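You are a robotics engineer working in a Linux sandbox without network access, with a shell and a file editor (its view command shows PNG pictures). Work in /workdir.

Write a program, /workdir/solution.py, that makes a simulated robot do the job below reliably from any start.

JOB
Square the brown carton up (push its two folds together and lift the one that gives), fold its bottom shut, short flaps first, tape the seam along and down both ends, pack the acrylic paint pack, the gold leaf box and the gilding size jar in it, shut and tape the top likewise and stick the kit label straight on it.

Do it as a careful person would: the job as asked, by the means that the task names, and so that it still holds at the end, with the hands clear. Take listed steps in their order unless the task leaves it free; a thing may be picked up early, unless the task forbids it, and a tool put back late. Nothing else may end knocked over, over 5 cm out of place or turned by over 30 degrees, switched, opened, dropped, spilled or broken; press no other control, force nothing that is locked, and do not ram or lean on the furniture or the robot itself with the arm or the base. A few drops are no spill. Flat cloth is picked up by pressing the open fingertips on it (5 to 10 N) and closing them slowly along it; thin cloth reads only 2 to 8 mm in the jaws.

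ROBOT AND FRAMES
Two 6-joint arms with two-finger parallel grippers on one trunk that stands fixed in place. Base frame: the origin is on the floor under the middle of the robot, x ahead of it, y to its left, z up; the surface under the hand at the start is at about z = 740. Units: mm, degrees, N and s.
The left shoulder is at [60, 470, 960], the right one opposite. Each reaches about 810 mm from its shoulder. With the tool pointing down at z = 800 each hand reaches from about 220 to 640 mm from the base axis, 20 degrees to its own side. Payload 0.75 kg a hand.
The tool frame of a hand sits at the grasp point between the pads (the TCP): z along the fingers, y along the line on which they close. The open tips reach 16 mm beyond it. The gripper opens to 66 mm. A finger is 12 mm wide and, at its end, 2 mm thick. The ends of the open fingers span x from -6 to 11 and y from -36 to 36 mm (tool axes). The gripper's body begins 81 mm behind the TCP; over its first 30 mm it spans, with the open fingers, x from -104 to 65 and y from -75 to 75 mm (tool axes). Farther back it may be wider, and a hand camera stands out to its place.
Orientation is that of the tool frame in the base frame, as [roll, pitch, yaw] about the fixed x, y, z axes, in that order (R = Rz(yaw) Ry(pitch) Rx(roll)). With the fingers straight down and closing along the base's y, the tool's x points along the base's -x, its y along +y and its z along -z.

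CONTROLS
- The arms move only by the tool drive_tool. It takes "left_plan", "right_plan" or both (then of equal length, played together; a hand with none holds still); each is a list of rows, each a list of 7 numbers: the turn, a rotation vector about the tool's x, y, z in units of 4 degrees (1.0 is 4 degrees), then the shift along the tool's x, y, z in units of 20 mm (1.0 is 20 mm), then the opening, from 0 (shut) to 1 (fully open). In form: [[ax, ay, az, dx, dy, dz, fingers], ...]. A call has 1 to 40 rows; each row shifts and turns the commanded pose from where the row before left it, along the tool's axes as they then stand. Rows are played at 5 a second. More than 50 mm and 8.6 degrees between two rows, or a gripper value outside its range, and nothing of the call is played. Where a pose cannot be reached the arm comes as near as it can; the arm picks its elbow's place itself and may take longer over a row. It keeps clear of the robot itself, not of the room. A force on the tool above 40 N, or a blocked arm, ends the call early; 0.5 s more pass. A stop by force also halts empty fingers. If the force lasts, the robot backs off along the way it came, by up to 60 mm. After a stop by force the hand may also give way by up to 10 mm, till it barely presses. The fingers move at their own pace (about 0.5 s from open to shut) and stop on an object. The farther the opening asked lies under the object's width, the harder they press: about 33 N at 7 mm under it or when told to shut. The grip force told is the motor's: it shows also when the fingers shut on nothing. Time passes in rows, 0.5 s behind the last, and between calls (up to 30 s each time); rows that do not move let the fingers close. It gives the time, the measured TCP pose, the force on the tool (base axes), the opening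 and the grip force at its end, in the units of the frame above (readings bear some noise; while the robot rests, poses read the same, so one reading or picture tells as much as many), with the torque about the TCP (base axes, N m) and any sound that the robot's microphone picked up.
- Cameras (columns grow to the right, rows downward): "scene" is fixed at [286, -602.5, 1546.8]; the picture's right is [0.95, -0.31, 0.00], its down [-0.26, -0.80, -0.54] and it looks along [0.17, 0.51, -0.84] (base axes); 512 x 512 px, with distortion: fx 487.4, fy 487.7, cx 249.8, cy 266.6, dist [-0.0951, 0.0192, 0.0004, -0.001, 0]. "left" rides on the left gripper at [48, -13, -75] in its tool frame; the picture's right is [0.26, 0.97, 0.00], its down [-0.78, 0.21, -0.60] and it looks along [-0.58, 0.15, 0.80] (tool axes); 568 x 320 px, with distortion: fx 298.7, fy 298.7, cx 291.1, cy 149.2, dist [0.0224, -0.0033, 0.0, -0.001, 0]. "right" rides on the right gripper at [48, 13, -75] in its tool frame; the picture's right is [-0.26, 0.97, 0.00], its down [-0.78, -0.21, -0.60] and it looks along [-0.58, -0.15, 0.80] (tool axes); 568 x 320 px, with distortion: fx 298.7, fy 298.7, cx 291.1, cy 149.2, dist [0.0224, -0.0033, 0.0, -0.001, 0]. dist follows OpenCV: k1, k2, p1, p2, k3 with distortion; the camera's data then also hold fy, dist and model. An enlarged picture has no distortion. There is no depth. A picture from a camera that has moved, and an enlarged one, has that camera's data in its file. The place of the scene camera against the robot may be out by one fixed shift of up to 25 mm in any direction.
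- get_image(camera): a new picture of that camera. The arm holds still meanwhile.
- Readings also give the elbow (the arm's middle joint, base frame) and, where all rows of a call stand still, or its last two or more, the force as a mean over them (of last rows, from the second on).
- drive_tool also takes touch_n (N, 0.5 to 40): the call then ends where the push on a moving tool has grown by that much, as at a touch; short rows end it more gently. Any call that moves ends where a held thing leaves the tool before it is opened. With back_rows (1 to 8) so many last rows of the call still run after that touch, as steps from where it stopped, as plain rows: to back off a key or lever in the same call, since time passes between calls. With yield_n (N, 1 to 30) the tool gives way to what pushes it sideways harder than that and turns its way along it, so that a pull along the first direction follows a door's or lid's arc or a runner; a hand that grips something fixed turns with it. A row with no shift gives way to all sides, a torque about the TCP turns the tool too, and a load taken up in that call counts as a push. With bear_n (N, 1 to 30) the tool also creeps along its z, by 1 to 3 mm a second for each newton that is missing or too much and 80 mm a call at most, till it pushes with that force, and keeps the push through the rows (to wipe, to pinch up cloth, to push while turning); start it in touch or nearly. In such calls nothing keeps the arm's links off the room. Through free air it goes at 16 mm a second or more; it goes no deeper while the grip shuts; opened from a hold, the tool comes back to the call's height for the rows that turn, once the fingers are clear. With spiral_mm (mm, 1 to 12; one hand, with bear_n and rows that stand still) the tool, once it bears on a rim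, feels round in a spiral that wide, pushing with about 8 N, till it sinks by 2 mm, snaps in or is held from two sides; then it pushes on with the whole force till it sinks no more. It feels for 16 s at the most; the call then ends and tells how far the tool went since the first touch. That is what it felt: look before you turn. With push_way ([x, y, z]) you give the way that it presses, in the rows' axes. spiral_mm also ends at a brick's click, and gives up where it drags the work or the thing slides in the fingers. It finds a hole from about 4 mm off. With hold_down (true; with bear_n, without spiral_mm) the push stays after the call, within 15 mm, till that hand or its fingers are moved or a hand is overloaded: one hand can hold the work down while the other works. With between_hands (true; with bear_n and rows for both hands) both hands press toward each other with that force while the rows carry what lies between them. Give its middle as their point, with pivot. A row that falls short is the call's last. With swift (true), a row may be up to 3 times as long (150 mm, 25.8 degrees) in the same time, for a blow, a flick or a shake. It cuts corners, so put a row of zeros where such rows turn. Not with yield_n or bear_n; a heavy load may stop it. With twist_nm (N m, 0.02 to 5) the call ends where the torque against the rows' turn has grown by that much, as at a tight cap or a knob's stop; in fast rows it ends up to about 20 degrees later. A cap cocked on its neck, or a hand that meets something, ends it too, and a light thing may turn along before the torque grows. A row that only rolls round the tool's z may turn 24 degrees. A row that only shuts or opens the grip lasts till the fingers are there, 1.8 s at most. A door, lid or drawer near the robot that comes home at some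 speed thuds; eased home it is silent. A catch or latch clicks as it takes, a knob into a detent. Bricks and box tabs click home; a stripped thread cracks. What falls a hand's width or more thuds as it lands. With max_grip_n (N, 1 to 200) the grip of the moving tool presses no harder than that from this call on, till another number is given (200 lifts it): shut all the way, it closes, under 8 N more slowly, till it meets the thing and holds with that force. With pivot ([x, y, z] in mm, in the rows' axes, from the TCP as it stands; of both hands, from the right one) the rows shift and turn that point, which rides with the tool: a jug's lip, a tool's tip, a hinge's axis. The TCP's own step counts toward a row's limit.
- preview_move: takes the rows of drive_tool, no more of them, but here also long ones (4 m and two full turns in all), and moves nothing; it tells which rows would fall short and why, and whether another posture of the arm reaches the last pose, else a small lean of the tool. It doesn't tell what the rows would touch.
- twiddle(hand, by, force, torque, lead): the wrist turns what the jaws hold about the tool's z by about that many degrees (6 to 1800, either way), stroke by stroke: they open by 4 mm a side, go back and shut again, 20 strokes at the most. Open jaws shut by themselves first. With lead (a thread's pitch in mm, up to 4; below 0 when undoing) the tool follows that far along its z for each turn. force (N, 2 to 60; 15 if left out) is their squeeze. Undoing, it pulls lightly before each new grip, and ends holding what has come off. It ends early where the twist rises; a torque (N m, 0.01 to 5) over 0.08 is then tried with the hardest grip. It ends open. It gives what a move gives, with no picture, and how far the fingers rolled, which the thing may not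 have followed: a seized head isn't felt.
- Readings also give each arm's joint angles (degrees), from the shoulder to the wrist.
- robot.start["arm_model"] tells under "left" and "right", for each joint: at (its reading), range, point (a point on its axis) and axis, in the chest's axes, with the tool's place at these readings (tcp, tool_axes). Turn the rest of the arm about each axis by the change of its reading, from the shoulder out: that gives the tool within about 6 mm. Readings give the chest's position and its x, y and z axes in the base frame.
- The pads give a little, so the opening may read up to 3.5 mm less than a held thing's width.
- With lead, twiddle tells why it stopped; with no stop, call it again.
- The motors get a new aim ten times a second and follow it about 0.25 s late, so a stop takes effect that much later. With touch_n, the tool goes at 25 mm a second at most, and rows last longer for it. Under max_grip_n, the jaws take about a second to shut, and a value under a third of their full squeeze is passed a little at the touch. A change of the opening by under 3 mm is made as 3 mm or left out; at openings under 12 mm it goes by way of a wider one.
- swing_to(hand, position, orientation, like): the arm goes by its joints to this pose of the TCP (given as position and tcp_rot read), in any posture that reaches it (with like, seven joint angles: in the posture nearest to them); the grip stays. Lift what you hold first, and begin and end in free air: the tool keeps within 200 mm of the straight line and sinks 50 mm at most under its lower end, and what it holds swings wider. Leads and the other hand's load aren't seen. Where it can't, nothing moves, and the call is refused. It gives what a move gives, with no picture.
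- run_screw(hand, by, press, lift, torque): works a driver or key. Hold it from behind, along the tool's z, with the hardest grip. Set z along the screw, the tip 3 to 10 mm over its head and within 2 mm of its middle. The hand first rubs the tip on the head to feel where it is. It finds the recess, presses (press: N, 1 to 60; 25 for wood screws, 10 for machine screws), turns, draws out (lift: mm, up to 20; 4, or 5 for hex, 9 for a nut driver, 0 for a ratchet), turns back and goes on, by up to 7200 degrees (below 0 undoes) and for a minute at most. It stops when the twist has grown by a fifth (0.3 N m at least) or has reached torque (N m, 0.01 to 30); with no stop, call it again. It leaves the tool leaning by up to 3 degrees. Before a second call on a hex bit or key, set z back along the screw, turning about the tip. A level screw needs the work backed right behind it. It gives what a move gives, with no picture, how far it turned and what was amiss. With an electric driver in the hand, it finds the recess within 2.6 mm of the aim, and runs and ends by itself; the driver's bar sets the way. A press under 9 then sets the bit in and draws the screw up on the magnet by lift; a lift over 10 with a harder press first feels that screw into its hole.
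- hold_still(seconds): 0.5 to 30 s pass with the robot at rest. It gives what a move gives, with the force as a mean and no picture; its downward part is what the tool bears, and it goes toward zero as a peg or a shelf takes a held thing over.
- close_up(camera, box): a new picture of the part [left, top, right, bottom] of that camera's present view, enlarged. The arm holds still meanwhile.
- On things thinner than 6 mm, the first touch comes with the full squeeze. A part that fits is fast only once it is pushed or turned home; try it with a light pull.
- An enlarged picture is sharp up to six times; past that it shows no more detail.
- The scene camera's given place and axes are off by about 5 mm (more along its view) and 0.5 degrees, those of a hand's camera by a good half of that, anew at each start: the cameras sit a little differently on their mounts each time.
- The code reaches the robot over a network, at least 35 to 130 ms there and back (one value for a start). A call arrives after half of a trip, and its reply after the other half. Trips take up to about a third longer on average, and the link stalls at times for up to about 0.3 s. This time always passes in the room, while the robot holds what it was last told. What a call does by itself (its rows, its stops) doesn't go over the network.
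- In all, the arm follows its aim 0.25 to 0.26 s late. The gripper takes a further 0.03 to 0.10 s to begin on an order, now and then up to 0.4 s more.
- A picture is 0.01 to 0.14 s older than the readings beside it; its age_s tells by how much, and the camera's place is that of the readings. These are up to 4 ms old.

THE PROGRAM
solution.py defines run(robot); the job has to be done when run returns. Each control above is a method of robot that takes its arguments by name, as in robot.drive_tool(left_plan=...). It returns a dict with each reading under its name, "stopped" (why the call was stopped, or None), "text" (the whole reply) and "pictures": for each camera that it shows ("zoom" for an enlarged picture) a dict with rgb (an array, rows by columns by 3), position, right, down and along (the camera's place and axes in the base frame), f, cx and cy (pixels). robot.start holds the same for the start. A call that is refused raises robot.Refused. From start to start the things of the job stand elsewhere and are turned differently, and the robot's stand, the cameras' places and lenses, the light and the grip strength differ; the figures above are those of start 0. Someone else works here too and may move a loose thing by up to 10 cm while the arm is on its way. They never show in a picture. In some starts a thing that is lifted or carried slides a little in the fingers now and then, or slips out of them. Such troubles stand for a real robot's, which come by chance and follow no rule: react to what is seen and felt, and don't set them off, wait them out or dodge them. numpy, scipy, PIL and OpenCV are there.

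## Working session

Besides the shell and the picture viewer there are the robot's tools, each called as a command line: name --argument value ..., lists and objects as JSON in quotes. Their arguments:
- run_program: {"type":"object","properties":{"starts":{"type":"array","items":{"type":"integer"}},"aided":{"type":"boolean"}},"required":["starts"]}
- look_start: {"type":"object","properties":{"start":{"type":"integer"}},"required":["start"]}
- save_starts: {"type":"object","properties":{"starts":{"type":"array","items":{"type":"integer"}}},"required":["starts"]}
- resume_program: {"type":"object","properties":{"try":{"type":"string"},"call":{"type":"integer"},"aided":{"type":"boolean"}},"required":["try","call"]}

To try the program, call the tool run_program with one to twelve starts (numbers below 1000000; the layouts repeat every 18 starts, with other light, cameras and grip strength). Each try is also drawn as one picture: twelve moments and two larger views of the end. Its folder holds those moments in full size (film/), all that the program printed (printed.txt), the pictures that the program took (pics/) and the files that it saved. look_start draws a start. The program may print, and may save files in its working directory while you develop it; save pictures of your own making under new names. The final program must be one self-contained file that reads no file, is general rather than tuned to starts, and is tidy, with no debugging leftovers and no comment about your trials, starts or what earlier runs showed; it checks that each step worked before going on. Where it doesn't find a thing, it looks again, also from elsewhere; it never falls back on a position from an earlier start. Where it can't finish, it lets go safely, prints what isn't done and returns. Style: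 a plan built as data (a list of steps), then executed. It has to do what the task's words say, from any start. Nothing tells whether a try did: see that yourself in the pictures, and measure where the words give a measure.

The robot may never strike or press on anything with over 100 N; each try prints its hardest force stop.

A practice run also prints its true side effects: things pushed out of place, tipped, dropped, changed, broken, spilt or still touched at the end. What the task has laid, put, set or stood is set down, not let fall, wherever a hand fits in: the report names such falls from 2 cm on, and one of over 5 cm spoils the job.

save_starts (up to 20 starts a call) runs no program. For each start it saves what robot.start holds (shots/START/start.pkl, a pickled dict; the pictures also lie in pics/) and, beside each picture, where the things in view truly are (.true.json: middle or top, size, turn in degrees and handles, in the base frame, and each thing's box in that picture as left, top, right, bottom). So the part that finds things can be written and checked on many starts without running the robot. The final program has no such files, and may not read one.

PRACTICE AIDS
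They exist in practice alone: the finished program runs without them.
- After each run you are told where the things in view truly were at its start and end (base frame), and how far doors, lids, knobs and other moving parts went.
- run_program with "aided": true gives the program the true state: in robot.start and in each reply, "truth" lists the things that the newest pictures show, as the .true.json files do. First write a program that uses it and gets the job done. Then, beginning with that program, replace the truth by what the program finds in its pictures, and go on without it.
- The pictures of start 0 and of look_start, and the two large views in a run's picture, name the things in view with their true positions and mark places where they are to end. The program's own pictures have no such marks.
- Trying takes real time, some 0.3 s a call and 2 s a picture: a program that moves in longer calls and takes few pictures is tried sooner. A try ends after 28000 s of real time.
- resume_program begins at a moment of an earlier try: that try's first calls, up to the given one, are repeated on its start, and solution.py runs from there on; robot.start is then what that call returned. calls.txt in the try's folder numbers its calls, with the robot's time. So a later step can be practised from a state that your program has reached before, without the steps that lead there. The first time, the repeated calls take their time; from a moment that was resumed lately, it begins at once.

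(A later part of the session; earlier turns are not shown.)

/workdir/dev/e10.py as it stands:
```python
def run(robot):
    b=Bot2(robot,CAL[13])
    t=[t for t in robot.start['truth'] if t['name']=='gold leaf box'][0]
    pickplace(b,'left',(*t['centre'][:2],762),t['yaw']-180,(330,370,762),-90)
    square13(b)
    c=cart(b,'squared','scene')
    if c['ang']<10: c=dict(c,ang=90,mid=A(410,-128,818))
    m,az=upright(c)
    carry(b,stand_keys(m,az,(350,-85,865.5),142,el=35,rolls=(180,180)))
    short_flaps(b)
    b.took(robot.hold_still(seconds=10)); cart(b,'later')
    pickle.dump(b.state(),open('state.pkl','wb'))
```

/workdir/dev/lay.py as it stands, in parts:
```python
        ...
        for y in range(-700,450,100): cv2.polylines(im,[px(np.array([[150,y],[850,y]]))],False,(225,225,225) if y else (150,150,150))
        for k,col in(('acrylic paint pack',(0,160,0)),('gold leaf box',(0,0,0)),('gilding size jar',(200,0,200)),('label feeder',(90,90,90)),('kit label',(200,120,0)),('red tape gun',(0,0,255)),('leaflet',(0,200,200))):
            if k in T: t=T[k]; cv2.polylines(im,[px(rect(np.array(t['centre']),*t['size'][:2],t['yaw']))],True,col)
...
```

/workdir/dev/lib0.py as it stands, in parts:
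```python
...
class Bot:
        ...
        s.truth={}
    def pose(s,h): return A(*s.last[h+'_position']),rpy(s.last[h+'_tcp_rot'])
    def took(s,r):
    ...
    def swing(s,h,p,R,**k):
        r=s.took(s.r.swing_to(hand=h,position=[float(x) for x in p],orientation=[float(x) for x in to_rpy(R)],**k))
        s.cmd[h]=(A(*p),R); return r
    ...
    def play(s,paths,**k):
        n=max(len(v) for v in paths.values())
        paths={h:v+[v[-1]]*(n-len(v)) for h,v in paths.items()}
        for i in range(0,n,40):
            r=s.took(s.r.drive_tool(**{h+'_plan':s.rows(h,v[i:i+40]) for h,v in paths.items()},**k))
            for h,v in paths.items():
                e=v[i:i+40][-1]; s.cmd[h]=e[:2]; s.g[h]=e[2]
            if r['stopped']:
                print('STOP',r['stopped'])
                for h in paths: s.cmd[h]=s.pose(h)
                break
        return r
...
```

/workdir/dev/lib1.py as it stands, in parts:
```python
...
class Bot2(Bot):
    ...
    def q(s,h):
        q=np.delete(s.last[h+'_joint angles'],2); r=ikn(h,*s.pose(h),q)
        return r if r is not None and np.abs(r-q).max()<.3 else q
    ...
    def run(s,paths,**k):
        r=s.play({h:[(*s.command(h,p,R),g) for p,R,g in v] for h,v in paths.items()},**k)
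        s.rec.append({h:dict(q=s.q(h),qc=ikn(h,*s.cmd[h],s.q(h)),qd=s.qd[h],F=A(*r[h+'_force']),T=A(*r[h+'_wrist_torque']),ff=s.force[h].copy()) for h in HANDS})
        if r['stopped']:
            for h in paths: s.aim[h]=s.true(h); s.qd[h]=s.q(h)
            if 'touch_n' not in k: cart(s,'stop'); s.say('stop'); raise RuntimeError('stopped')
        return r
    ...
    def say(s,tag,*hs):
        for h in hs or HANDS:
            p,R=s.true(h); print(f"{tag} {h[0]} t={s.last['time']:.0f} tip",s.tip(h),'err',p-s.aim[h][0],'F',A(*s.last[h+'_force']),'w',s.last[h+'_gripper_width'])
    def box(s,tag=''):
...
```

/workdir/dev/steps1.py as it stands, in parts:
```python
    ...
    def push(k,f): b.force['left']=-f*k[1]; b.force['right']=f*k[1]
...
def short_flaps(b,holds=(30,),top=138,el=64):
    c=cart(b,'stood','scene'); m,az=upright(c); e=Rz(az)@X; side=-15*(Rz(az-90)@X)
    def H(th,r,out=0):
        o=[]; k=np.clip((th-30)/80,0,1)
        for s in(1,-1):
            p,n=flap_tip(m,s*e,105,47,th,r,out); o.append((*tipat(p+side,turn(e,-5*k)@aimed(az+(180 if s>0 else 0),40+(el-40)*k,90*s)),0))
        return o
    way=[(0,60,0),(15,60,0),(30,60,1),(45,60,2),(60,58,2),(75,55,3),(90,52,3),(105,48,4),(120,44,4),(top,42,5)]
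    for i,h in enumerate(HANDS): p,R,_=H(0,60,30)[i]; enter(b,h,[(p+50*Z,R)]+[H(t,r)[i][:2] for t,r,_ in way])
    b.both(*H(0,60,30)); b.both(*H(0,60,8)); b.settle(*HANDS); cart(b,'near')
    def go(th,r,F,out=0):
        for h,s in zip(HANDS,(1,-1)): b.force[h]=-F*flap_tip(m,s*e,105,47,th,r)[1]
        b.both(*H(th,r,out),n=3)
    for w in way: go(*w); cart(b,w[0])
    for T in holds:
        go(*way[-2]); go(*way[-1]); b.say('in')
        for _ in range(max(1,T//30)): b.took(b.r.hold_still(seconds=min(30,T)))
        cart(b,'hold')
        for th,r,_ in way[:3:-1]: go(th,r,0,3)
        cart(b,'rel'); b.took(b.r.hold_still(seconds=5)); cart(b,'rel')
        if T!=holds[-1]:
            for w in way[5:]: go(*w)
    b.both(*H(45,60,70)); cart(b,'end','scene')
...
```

View /workdir/v/a.jpg

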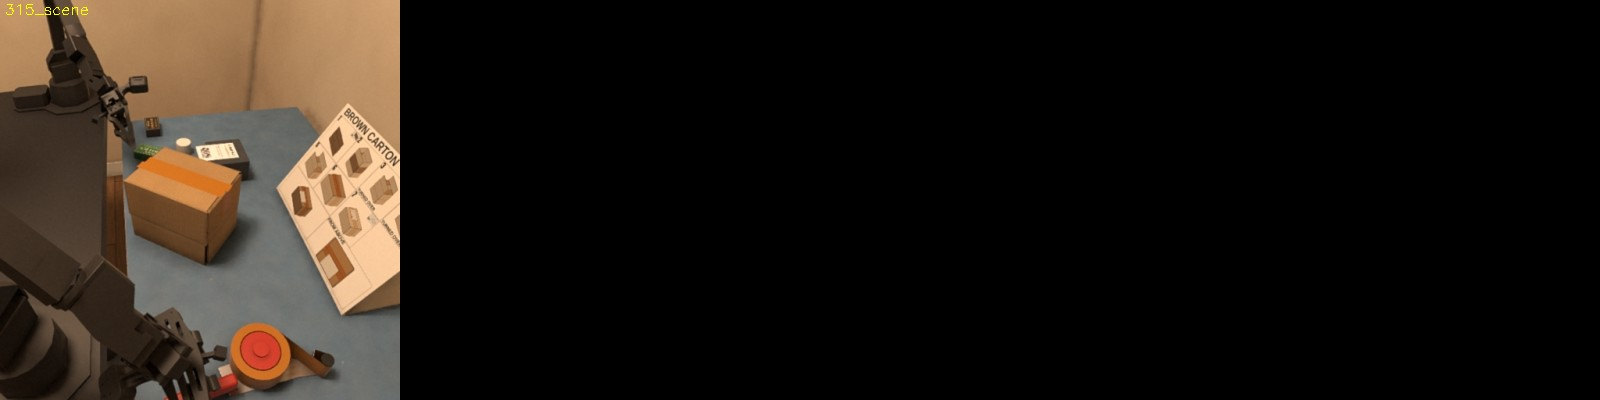

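```bash
mkdir -p /workdir/src && cd /workdir/src && cat > s1_geom.py <<'E'
"""Erect the brown carton, pack the kit, tape the carton shut and label it.

Lengths are in mm, angles in degrees, forces in N. Poses are 4x4 matrices in the base frame.
A hand's frame has the tool's axes and sits between the fingertips. PLAN, at the end of the
file, lists the steps; run() works through it.
"""
import itertools
import math
from dataclasses import dataclass, field, replace
from functools import partial
from typing import Callable, NamedTuple

import cv2
import numpy as np
from scipy.linalg import solveh_banded
from scipy.optimize import least_squares
from scipy.sparse.csgraph import dijkstra
from scipy.spatial.transform import Rotation


class Trouble(Exception):
    """Something did not go as planned."""


# ---------------------------------------------------------------------------- geometry

X, Y, Z = np.eye(3)
NOWHERE = np.zeros(3)


def vec(*values):
    return np.array(values, float)


def unit(v):
    return v / np.linalg.norm(v, axis=-1, keepdims=True)


def wrap(degrees, period=360):
    return (degrees + period / 2) % period - period / 2


def sin(degrees):
    return np.sin(np.radians(degrees))


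def cos(degrees):
    return np.cos(np.radians(degrees))


def azimuth(v):
    return np.degrees(np.arctan2(v[1], v[0]))


def shift(x=0.0, y=0.0, z=0.0):
    pose = np.eye(4)
    pose[:3, 3] = x, y, z
    return pose


def spin(axis, degrees):
    """Turn about a coordinate axis; an array of angles gives an array of poses."""
    i, j = (axis + 1) % 3, (axis + 2) % 3
    pose = np.zeros(np.shape(degrees) + (4, 4))
    pose[..., axis, axis] = pose[..., 3, 3] = 1
    pose[..., i, i] = pose[..., j, j] = cos(degrees)
    pose[..., j, i] = sin(degrees)
    pose[..., i, j] = -pose[..., j, i]
    return pose


rot_x, rot_y, rot_z = (partial(spin, axis) for axis in range(3))


def nudge(values):
    """Pose from a shift and a rotation vector."""
    pose = shift(*values[:3])
    pose[:3, :3] = Rotation.from_rotvec(values[3:6], degrees=True).as_matrix()
    return pose


def turn_of(pose):
    return Rotation.from_matrix(pose[..., :3, :3]).as_rotvec(degrees=True)


def origin(pose):
    return pose[..., :3, 3]


def heading(pose):
    return azimuth(pose[:3, 0])


def invert(pose):
    return np.linalg.inv(pose)


def place(pose, points):
    return np.asarray(points, float) @ np.swapaxes(pose[..., :3, :3], -1, -2) + (
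        origin(pose) if pose.ndim == 2 else origin(pose)[..., None, :])


def blend(first, last, shares):
    """Poses on the straight way from one pose to another."""
    poses = np.tile(first, (len(shares), 1, 1))
    turns = np.outer(shares, turn_of(invert(first) @ last))
    poses[:, :3, :3] = first[:3, :3] @ Rotation.from_rotvec(turns, degrees=True).as_matrix()
    poses[:, :3, 3] += np.outer(shares, origin(last) - origin(first))
    return poses


def aim(toward, dip, roll=0.0):
    """A hand pointing to an azimuth and `dip` below level; with no roll its jaws open sideways
    and its camera is underneath."""
    return rot_z(toward) @ rot_y(dip + 90) @ rot_z(roll)


def back(distance):
    return shift(z=-distance)


class Box(NamedTuple):
    pose: np.ndarray
    half: np.ndarray

    def distance(self, points):
        over = np.abs((points - origin(self.pose)) @ self.pose[:3, :3]) - self.half
        return np.linalg.norm(np.maximum(over, 0), axis=-1) + np.minimum(over.max(-1), 0)

    def dots(self, spacing):
        """A grid of points that fills the box."""
        axes = [np.linspace(-h, h, 2 + int(2 * h / spacing)) for h in self.half]
        return place(self.pose, np.stack(np.meshgrid(*axes), -1).reshape(-1, 3))


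def box_between(low, high, pose=np.eye(4)):
    low, high = vec(*low), vec(*high)
    return Box(pose @ shift(*(low + high) / 2), (high - low) / 2)


def gaps(balls, boxes, far=60.0):
    """Least gap between each set of balls (x, y, z, radius) and the boxes, up to `far`."""
    flat = balls.reshape(-1, 4)
    least = np.full(len(flat), far)
    for box in boxes:
        reach = np.abs(box.pose[:3, :3]) @ box.half + far
        near = (np.abs(flat[:, :3] - origin(box.pose)) - flat[:, 3:] < reach).all(1)
        if near.any():
            least[near] = np.minimum(least[near], box.distance(flat[near, :3]) - flat[near, 3])
    return least.reshape(balls.shape[:-1]).min(-1)


def ball_gaps(first, second):
    """Least gap between two sets of balls, row by row."""
    apart = np.linalg.norm(first[..., :, None, :3] - second[..., None, :, :3], axis=-1)
    return (apart - first[..., :, None, 3] - second[..., None, :, 3]).min((-1, -2))


def as_balls(points, radius=0.0):
    return np.concatenate([points, np.full(points.shape[:-1] + (1,), radius)], -1)


def place_balls(pose, balls):
    points = place(pose, balls[:, :3])
    return np.concatenate([points, np.broadcast_to(balls[:, 3:], points.shape[:-1] + (1,))], -1)


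E
cat > s2_arm.py <<'E'
# ---------------------------------------------------------------------------- the arms

TIP = 16.0                                      # fingertips beyond the TCP
JAWS = 66.0
ELBOW, FOREARM, HAND = vec(59.55, 0, 300), 300.0, 199.8 + TIP
JOINT_LOW, JOINT_HIGH = vec(-175, -104, 2, -175, -105, -175), vec(175, 70, 178, 175, 126, 175)
JOINT_AXIS = (2, 1, 1, 2, 1, 2)
JOINT_SWEEP = vec(9, 9, 7, 3.5, 3.5, 2)         # mm that the arm moves for a degree
SAG = vec(0, .145, .125, .5, .35, 0)            # degrees per N m of the arm's own weight
GIVE = vec(.66, .115, .126, .4, .7, 2.7)        # degrees per N m of load
FRICTION = vec(.18, .65, .4, .12, .12, .25)     # degrees by which a joint trails
MASSES = ((1, .79, (41.7, 0, 210)), (2, .32, (0, 0, 105)), (3, .41, (0, 0, -45)),
          (4, .12, (0, 0, 45)), (5, .85, (-12, 0, 105 - HAND)))

UPPER_ARM_BALLS = np.array([(0, 0, z, 48) for z in range(0, 300, 55)] + [(45, 0, 300, 62)], float)
FOREARM_BALLS = np.array([(0, 0, z, 38) for z in range(50, 280, 45)] + [(0, 0, 300, 45)], float)
PALM_BALLS = np.array(
    [(x, y, -100, 16) for x in (-16, 16) for y in np.linspace(-61, 61, 7)]
    + [(50, y, -94, 17) for y in (-12, 12)]
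    + [(x, y, z, 19) for x, z in ((-86, -116), (-64, -128), (-42, -136)) for y in (-6, 6)]
    + [(0, 0, z, 42) for z in (-140, -175)], float)
FINGER_BALLS = np.array(
    [(x, 2, -2, 3) for x in (-4, 6)] + [(x, 5, -16, 5) for x in (-7, 8)]
    + [(x, 9, -33, 7) for x in (-11, 11)] + [(x, 12, -50, 9) for x in (-14, 0, 14)]
    + [(x, 16, -72, 12) for x in (-16, 0, 16)], float)


@dataclass
class Load:
    """What a hand holds, in the hand's frame."""
    balls: np.ndarray = field(default_factory=lambda: np.zeros((0, 4)))
    weight: float = 0.0
    centre: np.ndarray = field(default_factory=NOWHERE.copy)
    contact: np.ndarray = field(default_factory=NOWHERE.copy)    # where pushes act


class Arm:
    """Kinematics of one arm, and the orders that bring its soft joints to where they are wanted.

    A row is six true joint angles, the opening of the jaws and the force to push with.
    """

    def __init__(self, name):
        self.name = name
        self.side = 1 if name == "left" else -1
        self.shoulder = vec(60, 470 * self.side, 960)
        self.sense = vec(-self.side, 1, 1, -self.side, 1, -self.side)
        self.offsets = np.zeros(6)      # true joint angles less those read
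        self.read = np.zeros(6)
        self.width = JAWS
        self.row = np.zeros(10)         # the row last aimed at
        self.ordered = np.zeros(6)      # the joint angles last ordered for it
        self.trail = np.zeros(6)        # which way each joint went last
        self.trim = np.zeros(6)
        self.load = Load()

    @property
    def joints(self):
        return self.read + self.offsets

    @property
    def pose(self):
        return self.hand(self.joints)

    @property
    def target(self):
        return self.hand(self.row[:6])

    def links(self, joints):
        """The frame behind each joint; the last is the hand's."""
        steps = (shift(*self.shoulder), shift(), shift(*ELBOW), shift(z=FOREARM), shift(),
                 shift(z=HAND))
        frames, frame = [], np.eye(4)
        for i, step in enumerate(steps):
            frame = frame @ step @ spin(JOINT_AXIS[i], self.sense[i] * joints[..., i])
            frames.append(frame)
        return np.stack(frames, -3)

    def hand(self, joints):
        return self.links(joints)[..., 5, :, :]

    def axes(self, links):
        return np.stack([self.sense[i] * links[..., i, :3, a]
                         for i, a in enumerate(JOINT_AXIS)], -2)

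    def solve(self, poses):
        """Joint angles for the poses, wrist bent forward and wrist flipped; NaN out of reach."""
        reach = origin(poses) - HAND * poses[..., :3, 2] - self.shoulder
        span, upper = np.linalg.norm(reach, axis=-1), np.linalg.norm(ELBOW)
        crank = np.degrees(math.atan2(ELBOW[0], ELBOW[2]))
        with np.errstate(invalid="ignore"):
            bend = np.arccos((span ** 2 - upper ** 2 - FOREARM ** 2) / (2 * upper * FOREARM))
            rise = np.arccos((upper ** 2 + span ** 2 - FOREARM ** 2) / (2 * upper * span))
        waist = azimuth(reach.T)
        lean = np.degrees(np.arccos(reach[..., 2] / span) - rise) - crank
        elbow = np.degrees(bend) + crank
        wrist = np.swapaxes(rot_z(waist) @ rot_y(lean + elbow), -1, -2) @ poses
        joints = self.sense * np.stack([
            waist, lean, elbow, azimuth(wrist[..., :2, 2].T),
            np.degrees(np.arccos(np.clip(wrist[..., 2, 2], -1, 1))),
            azimuth((wrist[..., 2, :2] * (-1, 1)).T)], -1)
        return np.stack([joints, wrap(joints * (1, 1, 1, 1, -1, 1) + (0, 0, 0, 180, 0, 180))])

    def follow(self, poses, start):
        """Joint angles along a row of poses, each nearest to the one before."""
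        path = []
        for pair in np.swapaxes(self.solve(poses), 0, 1):
            steps = wrap(pair - start)
            start = start + steps[np.argmin(np.abs(steps).sum(1))]
            path.append(start)
        return np.array(path)

    def balls(self, joints, grip, load=None):
        """The arm as balls: upper arm first, then forearm and palm, then fingers, then the load."""
        links = self.links(joints)
        parts = [place_balls(links[..., link, :, :], balls) for link, balls in
                 ((1, UPPER_ARM_BALLS), (2, FOREARM_BALLS), (5, PALM_BALLS))]
        opened = shift() + np.multiply.outer(grip * JAWS / 2, shift(y=1) - shift())
        parts += [place_balls(links[..., 5, :, :] @ np.diag([1, side, 1, 1]) @ opened, FINGER_BALLS)
                  for side in (1, -1)]
        parts.append(place_balls(links[..., 5, :, :], (load or self.load).balls))
        return np.concatenate(parts, -2)

    def body(self):
        return self.balls(self.joints, self.width / JAWS)

    def torques(self, links, point, force):
        arms = (point[..., None, :] - origin(links)) / 1000
        return (np.cross(self.axes(links), arms) * force[..., None, :]).sum(-1)

    def orders_for(self, rows):
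        """Joint angles to order for the rows, allowing for weight, friction, load and push."""
        joints, links = rows[:, :6], self.links(rows[:, :6])
        trails = []
        for step in np.diff(joints, axis=0, prepend=self.row[None, :6]):
            self.trail = np.clip(self.trail + step / .15, -1, 1)
            trails.append(self.trail)
        self.row = rows[-1].copy()

        def torques(link, point, force):
            return self.torques(links, place(links[:, link], [point])[:, 0], force)

        weight = sum(torques(link, point, 9.81 * mass * Z) * (np.arange(6) <= link)
                     for link, mass, point in MASSES)
        load = (torques(5, self.load.contact, rows[:, 7:])
                + torques(5, self.load.centre, self.load.weight * Z))
        return joints - self.offsets + SAG * weight + GIVE * load + FRICTION * trails + self.trim

    def take_reading(self, reply):
        self.width = reply[self.name + "_gripper_width"]
        self.read = np.delete(reply[self.name + "_joint angles"], 2)
        pose = shift(*reply[self.name + "_position"])
        pose[:3, :3] = Rotation.from_euler(
            "xyz", reply[self.name + "_tcp_rot"], degrees=True).as_matrix()
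        finer = self.follow((pose @ shift(z=TIP))[None], self.read)[0]
        if np.abs(finer - self.read).max() < .3:
            self.read = finer

    def start_afresh(self):
        """Take the place where the arm stands as its aim."""
        self.row = np.r_[self.joints, self.row[6], NOWHERE]
        self.ordered = self.read.copy()
        self.trim = np.zeros(6)


# ---------------------------------------------------------------------------- tracks and routes

FIRST_FOREARM_BALL = len(UPPER_ARM_BALLS)
FIRST_FINGER_BALL = FIRST_FOREARM_BALL + len(FOREARM_BALLS) + len(PALM_BALLS)
AMPLE = 12.0            # degrees or mm to spare that count as plenty
ROUTE_GAP = 22.0


class Key(NamedTuple):
    """A pose for a hand to go to, with its opening and push there and the speed on the way."""
    pose: np.ndarray
    grip: float
    push: np.ndarray = NOWHERE
    pace: float = 20.0      # mm a row
    rows: int = 1           # rows at the least


class Leg(NamedTuple):
    name: str
    arm: Arm
    stretches: list         # for each key, the rows from the key before up to it


class Track:
    """A hand's way through named legs of keys, solved for the joints.

    `spare` is the least that the way keeps from joint limits and from obstacles.
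    """

    def __init__(self, arm, legs, room, start=None, load=None, solver=None):
        self.arm, self.load, self.spans = arm, load or Load(), {}
        last = next(iter(legs.values()))[0]
        if start is not None:
            last = Key(arm.hand(start[:6]), start[6], start[7:])
        poses, extras = [last.pose], [np.r_[last.grip, last.push]]
        for name, keys in legs.items():
            self.spans[name] = []
            for key in keys:
                step = invert(last.pose) @ key.pose
                count = math.ceil(max(key.rows, np.linalg.norm(origin(step)) / key.pace,
                                      np.linalg.norm(turn_of(step)) / 5))
                shares = np.arange(1, count + 1) / count
                self.spans[name].append(slice(len(poses) - 1, len(poses) + count))
                poses.extend(blend(last.pose, key.pose, shares))
                extras.extend(extras[-1] + np.outer(shares, np.r_[key.grip, key.push] - extras[-1]))
                last = key
        self.rows, self.spare = None, -math.inf
        poses = np.array(poses)
        both = arm.solve(poses)
        if np.isnan(both).any():
            return
        if solver:
            paths = solver(arm, poses)
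        else:
            paths = [arm.follow(poses, first)
                     for first in (both[:, 0] if start is None else [start[:6]])]
        path = max(paths, key=lambda p: min(joint_spare(p), AMPLE) - np.abs(p[:, 3]).mean() / 90)
        self.rows, self.spare = np.hstack([path, extras]), min(joint_spare(path), AMPLE)
        if self.spare > 0:
            self.spare = min(self.spare, room.gaps(self.balls()).min() - 3)

    def balls(self):
        return self.arm.balls(self.rows[:, :6], self.rows[:, 6], self.load)

    def __getitem__(self, name):
        return Leg(name, self.arm, [self.rows[span] for span in self.spans[name]])


def joint_spare(path):
    """Degrees to spare to joint limits, to the stretched elbow and to a whirling wrist."""
    whirl = np.abs(np.diff(path, axis=0)).max(initial=0)
    return min((path - JOINT_LOW).min() - 3, (JOINT_HIGH - path).min() - 3,
               path[:, 2].min() - 22, 35 - whirl)


def best_of(options, spare=lambda option: option.spare):
    """The first option with plenty to spare, else the one with most."""
    best, most = None, -math.inf
    for option in options:
        value = spare(option)
        if best is None or value > most + .5:
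            best, most = option, value
        if most >= AMPLE - .5:
            break
    return best


def resample(rows, count):
    """`count` rows evenly along the given ones, less the first."""
    at = np.linspace(0, len(rows) - 1, count + 1)[1:]
    return np.column_stack([np.interp(at, np.arange(len(rows)), column) for column in rows.T])


def sweep(joints):
    return np.linalg.norm(joints * JOINT_SWEEP, axis=-1)


def find_route(arm, goal, free_gap):
    """Waypoints in joint space from the arm's aim to the goal; `free_gap` rates joint angles."""
    ends = np.array([arm.row[:6], goal])
    end_gaps = np.minimum(free_gap(ends), ROUTE_GAP)

    def is_free(a, b):
        line = np.linspace(a, b, 2 + int(sweep(b - a) / 20))
        needed = (end_gaps[:, None] - 3 + sweep(line - ends[:, None]) / 10).min(0)
        return (free_gap(line) >= np.minimum(needed, ROUTE_GAP)).all()

    def usable(nodes):
        nodes = [n for n in nodes if joint_spare(n[None]) > 0]
        return [n for n in nodes if free_gap(n[None])[0] > ROUTE_GAP]

    nodes = list(ends) + usable(
        arm.follow((shift(z=up) @ arm.hand(end) @ back(away))[None], end)[0]
        for end in ends for up, away in ((0, 60), (60, 0), (60, 60), (140, 0), (140, 90), (240, 40)))
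    verdicts, dice = {}, np.random.default_rng(0)
    for _ in range(8):
        costs = sweep(np.array(nodes)[:, None] - np.array(nodes)) + 100
        while True:
            for (i, j), free in verdicts.items():
                if not free:
                    costs[i, j] = costs[j, i] = 0
            _, before = dijkstra(costs, indices=1, return_predecessors=True)
            if before[0] < 0:
                break
            way = [0]
            while way[-1] != 1:
                way.append(before[way[-1]])
            for edge in zip(way, way[1:]):
                if edge not in verdicts:
                    verdicts[edge] = is_free(nodes[edge[0]], nodes[edge[1]])
                if not verdicts[edge]:
                    break
            else:
                return [nodes[i] for i in way]
        shares = np.clip(dice.uniform(-.5, 1.5, (16, 6)), 0, 1)
        extra = ends[0] + shares * (ends[1] - ends[0]) + dice.normal(0, 15, (16, 6))
        extra[:, 1:3] = dice.uniform((-55, 50), (15, 125), (16, 2))
        nodes += usable(extra)
    raise Trouble(f"the {arm.name} arm finds no free way")


# ---------------------------------------------------------------------------- driving

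class Rig:
    """Both arms of the robot, driven in true joint angles."""

    def __init__(self, robot):
        self.robot = robot
        self.left, self.right = self.arms = Arm("left"), Arm("right")
        self.sounds = []
        self.note(robot.start)
        for arm in self.arms:
            arm.row[6] = min(arm.width / JAWS, 1)
            arm.start_afresh()

    def other(self, arm):
        return self.right if arm is self.left else self.left

    def note(self, reply):
        for arm in self.arms:
            if arm.name + "_position" in reply:
                arm.take_reading(reply)
        self.sounds += [line for line in reply["text"].split("\n") if line.startswith("heard")]
        return reply

    def call(self, control, **arguments):
        try:
            return self.note(getattr(self.robot, control)(**arguments))
        except self.robot.Refused as refusal:
            raise Trouble(f"{control} was refused: {refusal}") from None

    def wait(self, seconds):
        self.call("hold_still", seconds=seconds)

    def drive(self, rows, **options):
        """Play rows, given as {arm: rows}; steps too long for the robot are divided."""
        orders = {}
        for arm, own in rows.items():
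            first = np.r_[arm.ordered, arm.row[6]]
            orders[arm] = np.vstack([first, np.c_[arm.orders_for(own), own[:, 6]]])
            arm.ordered = orders[arm][-1, :6]
        sizes = [np.abs(tool_steps(arm, own)) for arm, own in orders.items()]
        parts = np.ceil(np.max([np.maximum(np.linalg.norm(s[:, :3], axis=1) / 2,
                                           np.linalg.norm(s[:, 3:], axis=1) / 2.3)
                                for s in sizes], 0) + 1e-9).astype(int)
        plans = {}
        for arm, own in orders.items():
            own = np.vstack([own[:1]] + [resample(own[i:i + 2], n) for i, n in enumerate(parts)])
            plans[arm.name + "_plan"] = np.c_[tool_steps(arm, own), own[1:, 6].clip(0, 1)].tolist()
        for i in range(0, parts.sum(), 40):
            reply = self.call("drive_tool", **{k: p[i:i + 40] for k, p in plans.items()}, **options)
            if reply["stopped"]:
                for arm in rows:
                    arm.start_afresh()
                raise Trouble(f"a move was stopped: {reply['stopped']}")

    def play(self, *legs, **options):
        """Drive the arms through their legs, key by key in step with each other."""
        rows = {leg.arm: [] for leg in legs}
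        for stretches in zip(*(leg.stretches for leg in legs)):
            count = max(map(len, stretches)) - 1
            for leg, stretch in zip(legs, stretches):
                rows[leg.arm].extend(resample(stretch, count))
        self.drive({arm: np.array(own) for arm, own in rows.items()}, **options)

    def settle(self, *arms, within=1.0):
        """Trim the orders till the hands, which must be free, stand at their aims."""
        for _ in range(4):
            off = [a for a in arms if np.linalg.norm(origin(a.pose) - origin(a.target)) > within]
            if not off:
                return
            for arm in off:
                error = np.clip(arm.row[:6] - arm.joints, -3, 3)
                arm.trim = arm.trim + error
                arm.trail = np.clip(arm.trail + error / .15, -1, 1)
            self.drive({arm: arm.row[None] for arm in off})

    def set_jaws(self, arm, grip, rows=3, **options):
        row = arm.row.copy()
        row[6] = grip
        self.drive({arm: np.tile(row, (rows, 1))}, **options)

    def swing(self, arm, joints):
        """Go to joint angles near by as an absolute order, which also sets the wrist's posture."""
        ordered = arm.orders_for(np.r_[joints, arm.row[6], NOWHERE][None])[0]
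        pose = arm.hand(ordered) @ back(TIP)
        angles = Rotation.from_matrix(pose[:3, :3]).as_euler("xyz", degrees=True)
        self.call("swing_to", hand=arm.name, position=origin(pose).tolist(),
                  orientation=angles.tolist(), like=np.insert(ordered, 2, 0).tolist())
        arm.ordered = ordered

    def travel(self, arm, goal, room, grip=None):
        """Bring an arm to joint angles on a way that is clear of the room and the other arm."""
        grip = arm.row[6] if grip is None else grip
        other, widest = self.other(arm).body(), max(grip, arm.width / JAWS)

        def free_gap(joints):
            balls = arm.balls(joints, widest)
            return np.minimum(room.gaps(balls, strict=True), ball_gaps(balls, other) - 10)

        route = find_route(arm, goal, free_gap)
        path = []
        for a, b in zip(route, route[1:]):
            count = 2 + int(max(sweep(b - a) / 32, np.abs(b - a)[3:].sum() / 8))
            shares = np.arange(1, count + 1) / count
            path.extend(a + np.outer(shares - sin(360 * shares) / 12, b - a))
        arm.trim = np.zeros(6)
        extras = np.zeros((len(path), 4))
        extras[:, 0] = np.linspace(arm.row[6], grip, len(path) + 1)[1:]
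        self.drive({arm: np.hstack([path, extras])})
        if sweep(arm.joints - goal) > 40:
            self.swing(arm, goal)


def tool_steps(arm, orders):
    """The robot's rows, less the opening, that lead from each set of joint angles to the next."""
    poses = arm.hand(orders[:, :6]) @ back(TIP)
    steps = invert(poses[:-1]) @ poses[1:]
    return np.c_[turn_of(steps) / 4, origin(steps) / 20]


E
cat > /tmp/t1.py <<'E'
exec(open('/workdir/src/s1_geom.py').read()); exec(open('/workdir/src/s2_arm.py').read())
O={}; exec(open('/workdir/dev/lib0.py').read()+open('/workdir/dev/vis0.py').read()+open('/workdir/dev/lib1.py').read(),O)
print(np.abs(aim(20,30,40)[:3,:3]-O['aimed'](20,30,40)).max())
for h in('left','right'):
    a=Arm(h); q=vec(30,10,80,40,50,-60); p,R=O['fk'](h,q); T=a.hand(q)
    print(origin(T@back(16))-p,np.abs(T[:3,:3]-R).max(),a.solve(T),a.solve(T[None]).shape)
    a.row[:6]=q; print(a.orders_for(np.r_[q,0,NOWHERE][None])-q, -O['SAG']*O['grav'](h,q)); print(a.balls(q,1).shape,a.balls(np.array([q,q]),vec(0,1)).shape)
E
python /tmp/t1.py
```

```text
3.3306690738754696e-16
[ 0. -0.  0.] 0.0 [[  30.   10.   80.   40.   50.  -60.]
 [  30.   10.   80. -140.  -50.  120.]] (2, 1, 6)
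[[ 0.  -1.1 -0.6  0.3 -0.2  0. ]] [-0.  -1.1 -0.6  0.3 -0.2  0. ]
(62, 4) (2, 62, 4)
[0. 0. 0.] 0.0 [[  30.   10.   80.   40.   50.  -60.]
 [  30.   10.   80. -140.  -50.  120.]] (2, 1, 6)
[[ 0.  -1.1 -0.6  0.3 -0.2  0. ]] [-0.  -1.1 -0.6  0.3 -0.2  0. ]
(62, 4) (2, 62, 4)
```

```bash
cd /workdir/src && cat > s3_world.py <<'E'
# ---------------------------------------------------------------------------- the things

TABLE = 740.0
LENGTH, WIDTH, CARD, FLAP = 210.0, 150.0, 3.5, 75.0
LONG_HINGE, SHORT_HINGE = 50.5, 47.0            # from the carton's middle
LONG_FLAP, SHORT_FLAP = 204.0, 142.0
FAR, LEFT, NEAR, RIGHT = range(4)               # the walls of a carton that stands
FLAT = 2.0                                      # angle between the walls of the flat carton

ROBOT_BOXES = [box_between((-260, -640, 700), (195, 640, 835))] + [
    box_between((-20, y - 80, 835), (140, y + 80, 990)) for y in (-470, 470)]
TABLE_BOX = box_between((150, -1500, 600), (1500, 1500, TABLE))
FEEDER_SIZE, LABEL_SIZE = vec(118, 120, 75), vec(114, 76, 0)

# The tape gun's frame: x from the handle to the roller, z along the roll's axle.
GUN_HEIGHT = 29.0
ROLL, ROLLER, BLADE = vec(33, 7.5, 0), vec(141, -50, 1), vec(129.5, -23.5, 1)
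ROLLER_RADIUS, GUN_WEIGHT = 12.5, 4.0
GUN_PARTS = (((-153, -30, -20), (-20, -6, 20)), ((-22, -48, -29), (88, 63, 29)),
             ((88, -63, -29), (154, -15, 29)))
GUN_BALLS = np.array(
    [(*(ROLL + 28 * vec(cos(a), sin(a), 0)), 31) for a in range(0, 360, 45)]
    + [(x, -18, 0, 20) for x in range(-138, -20, 28)]
    + [(x, y, z, 14) for x, y in ((141, -50), (122, -32), (100, -35)) for z in (-15, 15)], float)


@dataclass
class Carton:
    """The pose is at the carton's middle, x along the long walls and z along the folds.

    flaps[0] are the flaps at the +z end and flaps[1] the others, each angle counted inward from
    its wall's plane. Of a carton that stands, z points up and x to the left.
    """
    pose: np.ndarray
    shear: float = 90.0
    flaps: np.ndarray = field(default_factory=lambda: np.zeros((2, 4)))

    @classmethod
    def lying(cls, base, shear):
        """On a long wall whose middle is at `base` on the table, bottom flaps toward its -x."""
        across = vec(cos(shear), sin(shear), 0) * WIDTH / 2
        return cls(base @ shift(z=CARD) @ rot_z(-90) @ rot_x(90) @ shift(*across), shear)

    @property
    def base(self):
        return self.pose @ invert(Carton.lying(np.eye(4), self.shear).pose)

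    @property
    def height(self):
        """Of the middle above the table, when the carton stands."""
        return LONG_HINGE + (CARD if self.flaps[1].min() > 45 else FLAP)

    def standing_at(self, x, y, toward):
        return replace(self, pose=shift(x, y, TABLE + self.height) @ rot_z(toward))

    def with_flaps(self, walls, angle):
        flaps = self.flaps.copy()
        flaps[0, list(walls)] = angle
        return replace(self, flaps=flaps)

    def upright(self):
        """The same carton, described with z upward and x to the left."""
        carton = self
        if carton.pose[2, 2] < 0:
            carton = Carton(carton.pose @ rot_x(180), 180 - carton.shear,
                            carton.flaps[::-1, [NEAR, LEFT, FAR, RIGHT]])
        if abs(wrap(heading(carton.pose) - 105)) > 90:
            carton = Carton(carton.pose @ rot_z(180), carton.shear, np.roll(carton.flaps, 2, 1))
        return carton

    def panels(self):
        """For each wall: the wall, its flap at +z and its flap at -z."""
        along, across = X * LENGTH / 2, vec(cos(self.shear), sin(self.shear), 0) * WIDTH / 2
        sides = ((-across, 0), (along, self.shear), (across, 180), (-along, self.shear + 180))
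        panels = []
        for wall, (middle, direction) in enumerate(sides):
            width, hinge, flap = ((WIDTH, SHORT_HINGE, SHORT_FLAP) if wall % 2
                                  else (LENGTH, LONG_HINGE, LONG_FLAP))
            inner = self.pose @ shift(*middle) @ rot_z(direction)
            panels.append(Box(inner @ shift(y=-CARD / 2), vec(width / 2, CARD / 2, hinge)))
            for end, angle in zip((1, -1), self.flaps[:, wall]):
                pose = inner @ shift(z=end * hinge) @ rot_x(-end * angle)
                panels.append(Box(pose @ shift(0, -CARD / 2, end * FLAP / 2),
                                  vec(flap, CARD, FLAP) / 2))
        return panels


@dataclass
class Item:
    """A thing to pack; the pose is at the middle of its foot, x along its length."""
    name: str
    size: np.ndarray
    is_round: bool = False
    pose: np.ndarray = None
    packed: bool = False

    def box(self, pose=None):
        return Box((self.pose if pose is None else pose) @ shift(z=self.size[2] / 2), self.size / 2)


class Room:
    """What the arms must keep off. Outside of routes, fingers and loads may reach the table."""

    def __init__(self, boxes):
        self.boxes = ROBOT_BOXES + boxes

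    def gaps(self, balls, strict=False):
        low = balls[..., FIRST_FOREARM_BALL:None if strict else FIRST_FINGER_BALL, :]
        return np.minimum(gaps(balls[..., FIRST_FOREARM_BALL:, :], self.boxes),
                          (low[..., 2] - low[..., 3]).min(-1) - TABLE)


@dataclass
class Scene:
    """Where the things are believed to be."""
    carton: Carton = None
    items: list = field(default_factory=lambda: [
        Item("acrylic paint pack", vec(110, 52, 28)), Item("gold leaf box", vec(85, 50, 32)),
        Item("gilding size jar", vec(48, 48, 41), is_round=True)])
    gun: np.ndarray = None          # while it lies on the table
    feeder: np.ndarray = None       # at the middle of its foot; the label sticks out toward -x
    near_edge: float = 300.0        # of the table
    left_edge: float = 360.0
    others: list = field(default_factory=list)      # boxes round whatever else stands about

    def fixtures(self, gun=True):
        boxes = list(self.others)
        if self.feeder is not None:
            boxes += [box_between((-62, -60, 0), (59, 60, 75), self.feeder),
                      box_between((-84, -40, 70), (0, 40, 76), self.feeder)]
        if gun and self.gun is not None:
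            boxes += [box_between(low, high, self.gun) for low, high in GUN_PARTS]
        return boxes

    def loose_items(self, but=None):
        return [item for item in self.items
                if item.pose is not None and not item.packed and item is not but]

    def room(self, carton=True, items=True, gun=True, but=None):
        boxes = self.fixtures(gun)
        if items:
            boxes += [item.box() for item in self.loose_items(but)]
        if carton and self.carton:
            boxes += self.carton.panels()
        return Room(boxes)


E
cat > /tmp/fine.py <<'E'
for f in('s1_geom','s2_arm','s3_world'): exec(open(f'/workdir/src/{f}.py').read())
O={}; exec(open('/workdir/dev/lib0.py').read()+open('/workdir/dev/col0.py').read(),O)
np.set_printoptions(precision=1,suppress=True,linewidth=200)
def cloud(g,gap=7):
    F,B=O['hand_cloud'](g,gap); return F-(0,0,16),B-(0,0,16)
E
cat > /tmp/pack.py <<'E'
exec(open('/tmp/fine.py').read())
import sys
from scipy.optimize import differential_evolution, minimize
spread=float(sys.argv[1]); short=float(sys.argv[2])
c=Carton(shift(z=54),90,np.array([[spread,short,spread,short],[90,90,90,90.]]))
P=[p for i,p in enumerate(c.panels()) if i%3!=2]
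items=Scene().items
def dist(pts,boxes): return min(b.distance(pts).min() for b in boxes)
# per item: table of hand clearance over hand pose
F,B=cloud(.9,10); H=np.vstack([F,B])
def hand(x,it):
    s,l,yaw,al,be,off=x
    return shift(s,l,7+4)@rot_z(yaw)@shift(off,0,it.size[2]-12)@rot_x(be)@aim(0,90-al)
def clear(x,it):
    T=hand(x,it); pts=place(T,H); return min(dist(pts+(0,0,dz),P) for dz in(0,25,50))
for it in items:
  for yaw in(-90,90,0):
    print(it.name,'yaw',yaw)
    for s,l in((-60,0),(-30,0),(0,0),(-30,-25),(0,-25),(-60,-42),(-30,-42),(0,-42)):
        if not it.is_round and yaw and abs(l)>70-it.size[0]/2: continue
        if not it.is_round and not yaw and abs(s)>100-it.size[0]/2: continue
        if yaw==90 and l==0: continue
        m=0 if it.is_round else it.size[0]/2-27
        best=max(((clear((s,l,yaw,al,be,off),it),al,be,off) for al in(-10,0,10,20,28) for be in(-12,0,12) for off in {-m,0,m}))
        print('   ',(s,l),vec(*best),end=';')
    print()
E
python /tmp/pack.py -30 0
```

```text
acrylic paint pack yaw -90
    (-60, 0) [ -1.3   0.  -12.    0. ];    (-30, 0) [  5.  20. -12.  28.];    (0, 0) [ 5.3 20.   0.  28. ];
acrylic paint pack yaw 90

acrylic paint pack yaw 0
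    (-30, 0) [4.2 0.  0.  0. ];    (0, 0) [  4.2   0.    0.  -28. ];    (-30, -25) [  6.4   0.  -12.    0. ];    (0, -25) [  6.4   0.  -12.  -28. ];    (-30, -42) [-1.5  0.  12.  28. ];    (0, -42) [-1.5  0.  12.  28. ];
gold leaf box yaw -90
    (-60, 0) [ -1.5   0.  -12.  -15.5];    (-30, 0) [  3.9  10.  -12.   15.5];    (0, 0) [ 7.3 10.   0.  15.5];    (-30, -25) [  7.4  28.  -12.   15.5];    (0, -25) [ 9.1 20.   0.  15.5];
gold leaf box yaw 90
    (-30, -25) [ 0.5  0.  12.  15.5];    (0, -25) [ 3.7  0.   0.  15.5];
gold leaf box yaw 0
    (-30, 0) [ 6.2  0.   0.  15.5];    (0, 0) [  6.2   0.    0.  -15.5];    (-30, -25) [  7.9   0.  -12.    0. ];    (0, -25) [  7.9   0.  -12.  -15.5];    (-30, -42) [-1.5  0.  12.  15.5];    (0, -42) [-1.5  0.  12.  15.5];
gilding size jar yaw -90
    (-60, 0) [ -1.3   0.  -12.    0. ];    (-30, 0) [-0.  0.  0.  0.];    (0, 0) [2. 0. 0. 0.];    (-30, -25) [  5.2  20.  -12.    0. ];    (0, -25) [ 7.5 20.   0.   0. ];    (-60, -42) [ -1.4  28.  -12.    0. ];    (-30, -42) [  8.9  28.  -12.    0. ];    (0, -42) [12.3 20.   0.   0. ];
gilding size jar yaw 90
    (-30, -25) [-0.6  0.   0.   0. ];    (0, -25) [-0.6  0.   0.   0. ];    (-60, -42) [ -1.6 -10.    0.    0. ];    (-30, -42) [-1.1 10.   0.   0. ];    (0, -42) [-1.1 10.   0.   0. ];
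gilding size jar yaw 0
    (-60, 0) [ -1.   0. -12.   0.];    (-30, 0) [10.  0.  0.  0.];    (0, 0) [ 7.5 10.   0.   0. ];    (-30, -25) [  9.6   0.  -12.    0. ];    (0, -25) [  8.5  10.  -12.    0. ];    (-60, -42) [ -1.6   0.  -12.    0. ];    (-30, -42) [ -1.6   0.  -12.    0. ];    (0, -42) [ -1.6   0.  -12.    0. ];
```

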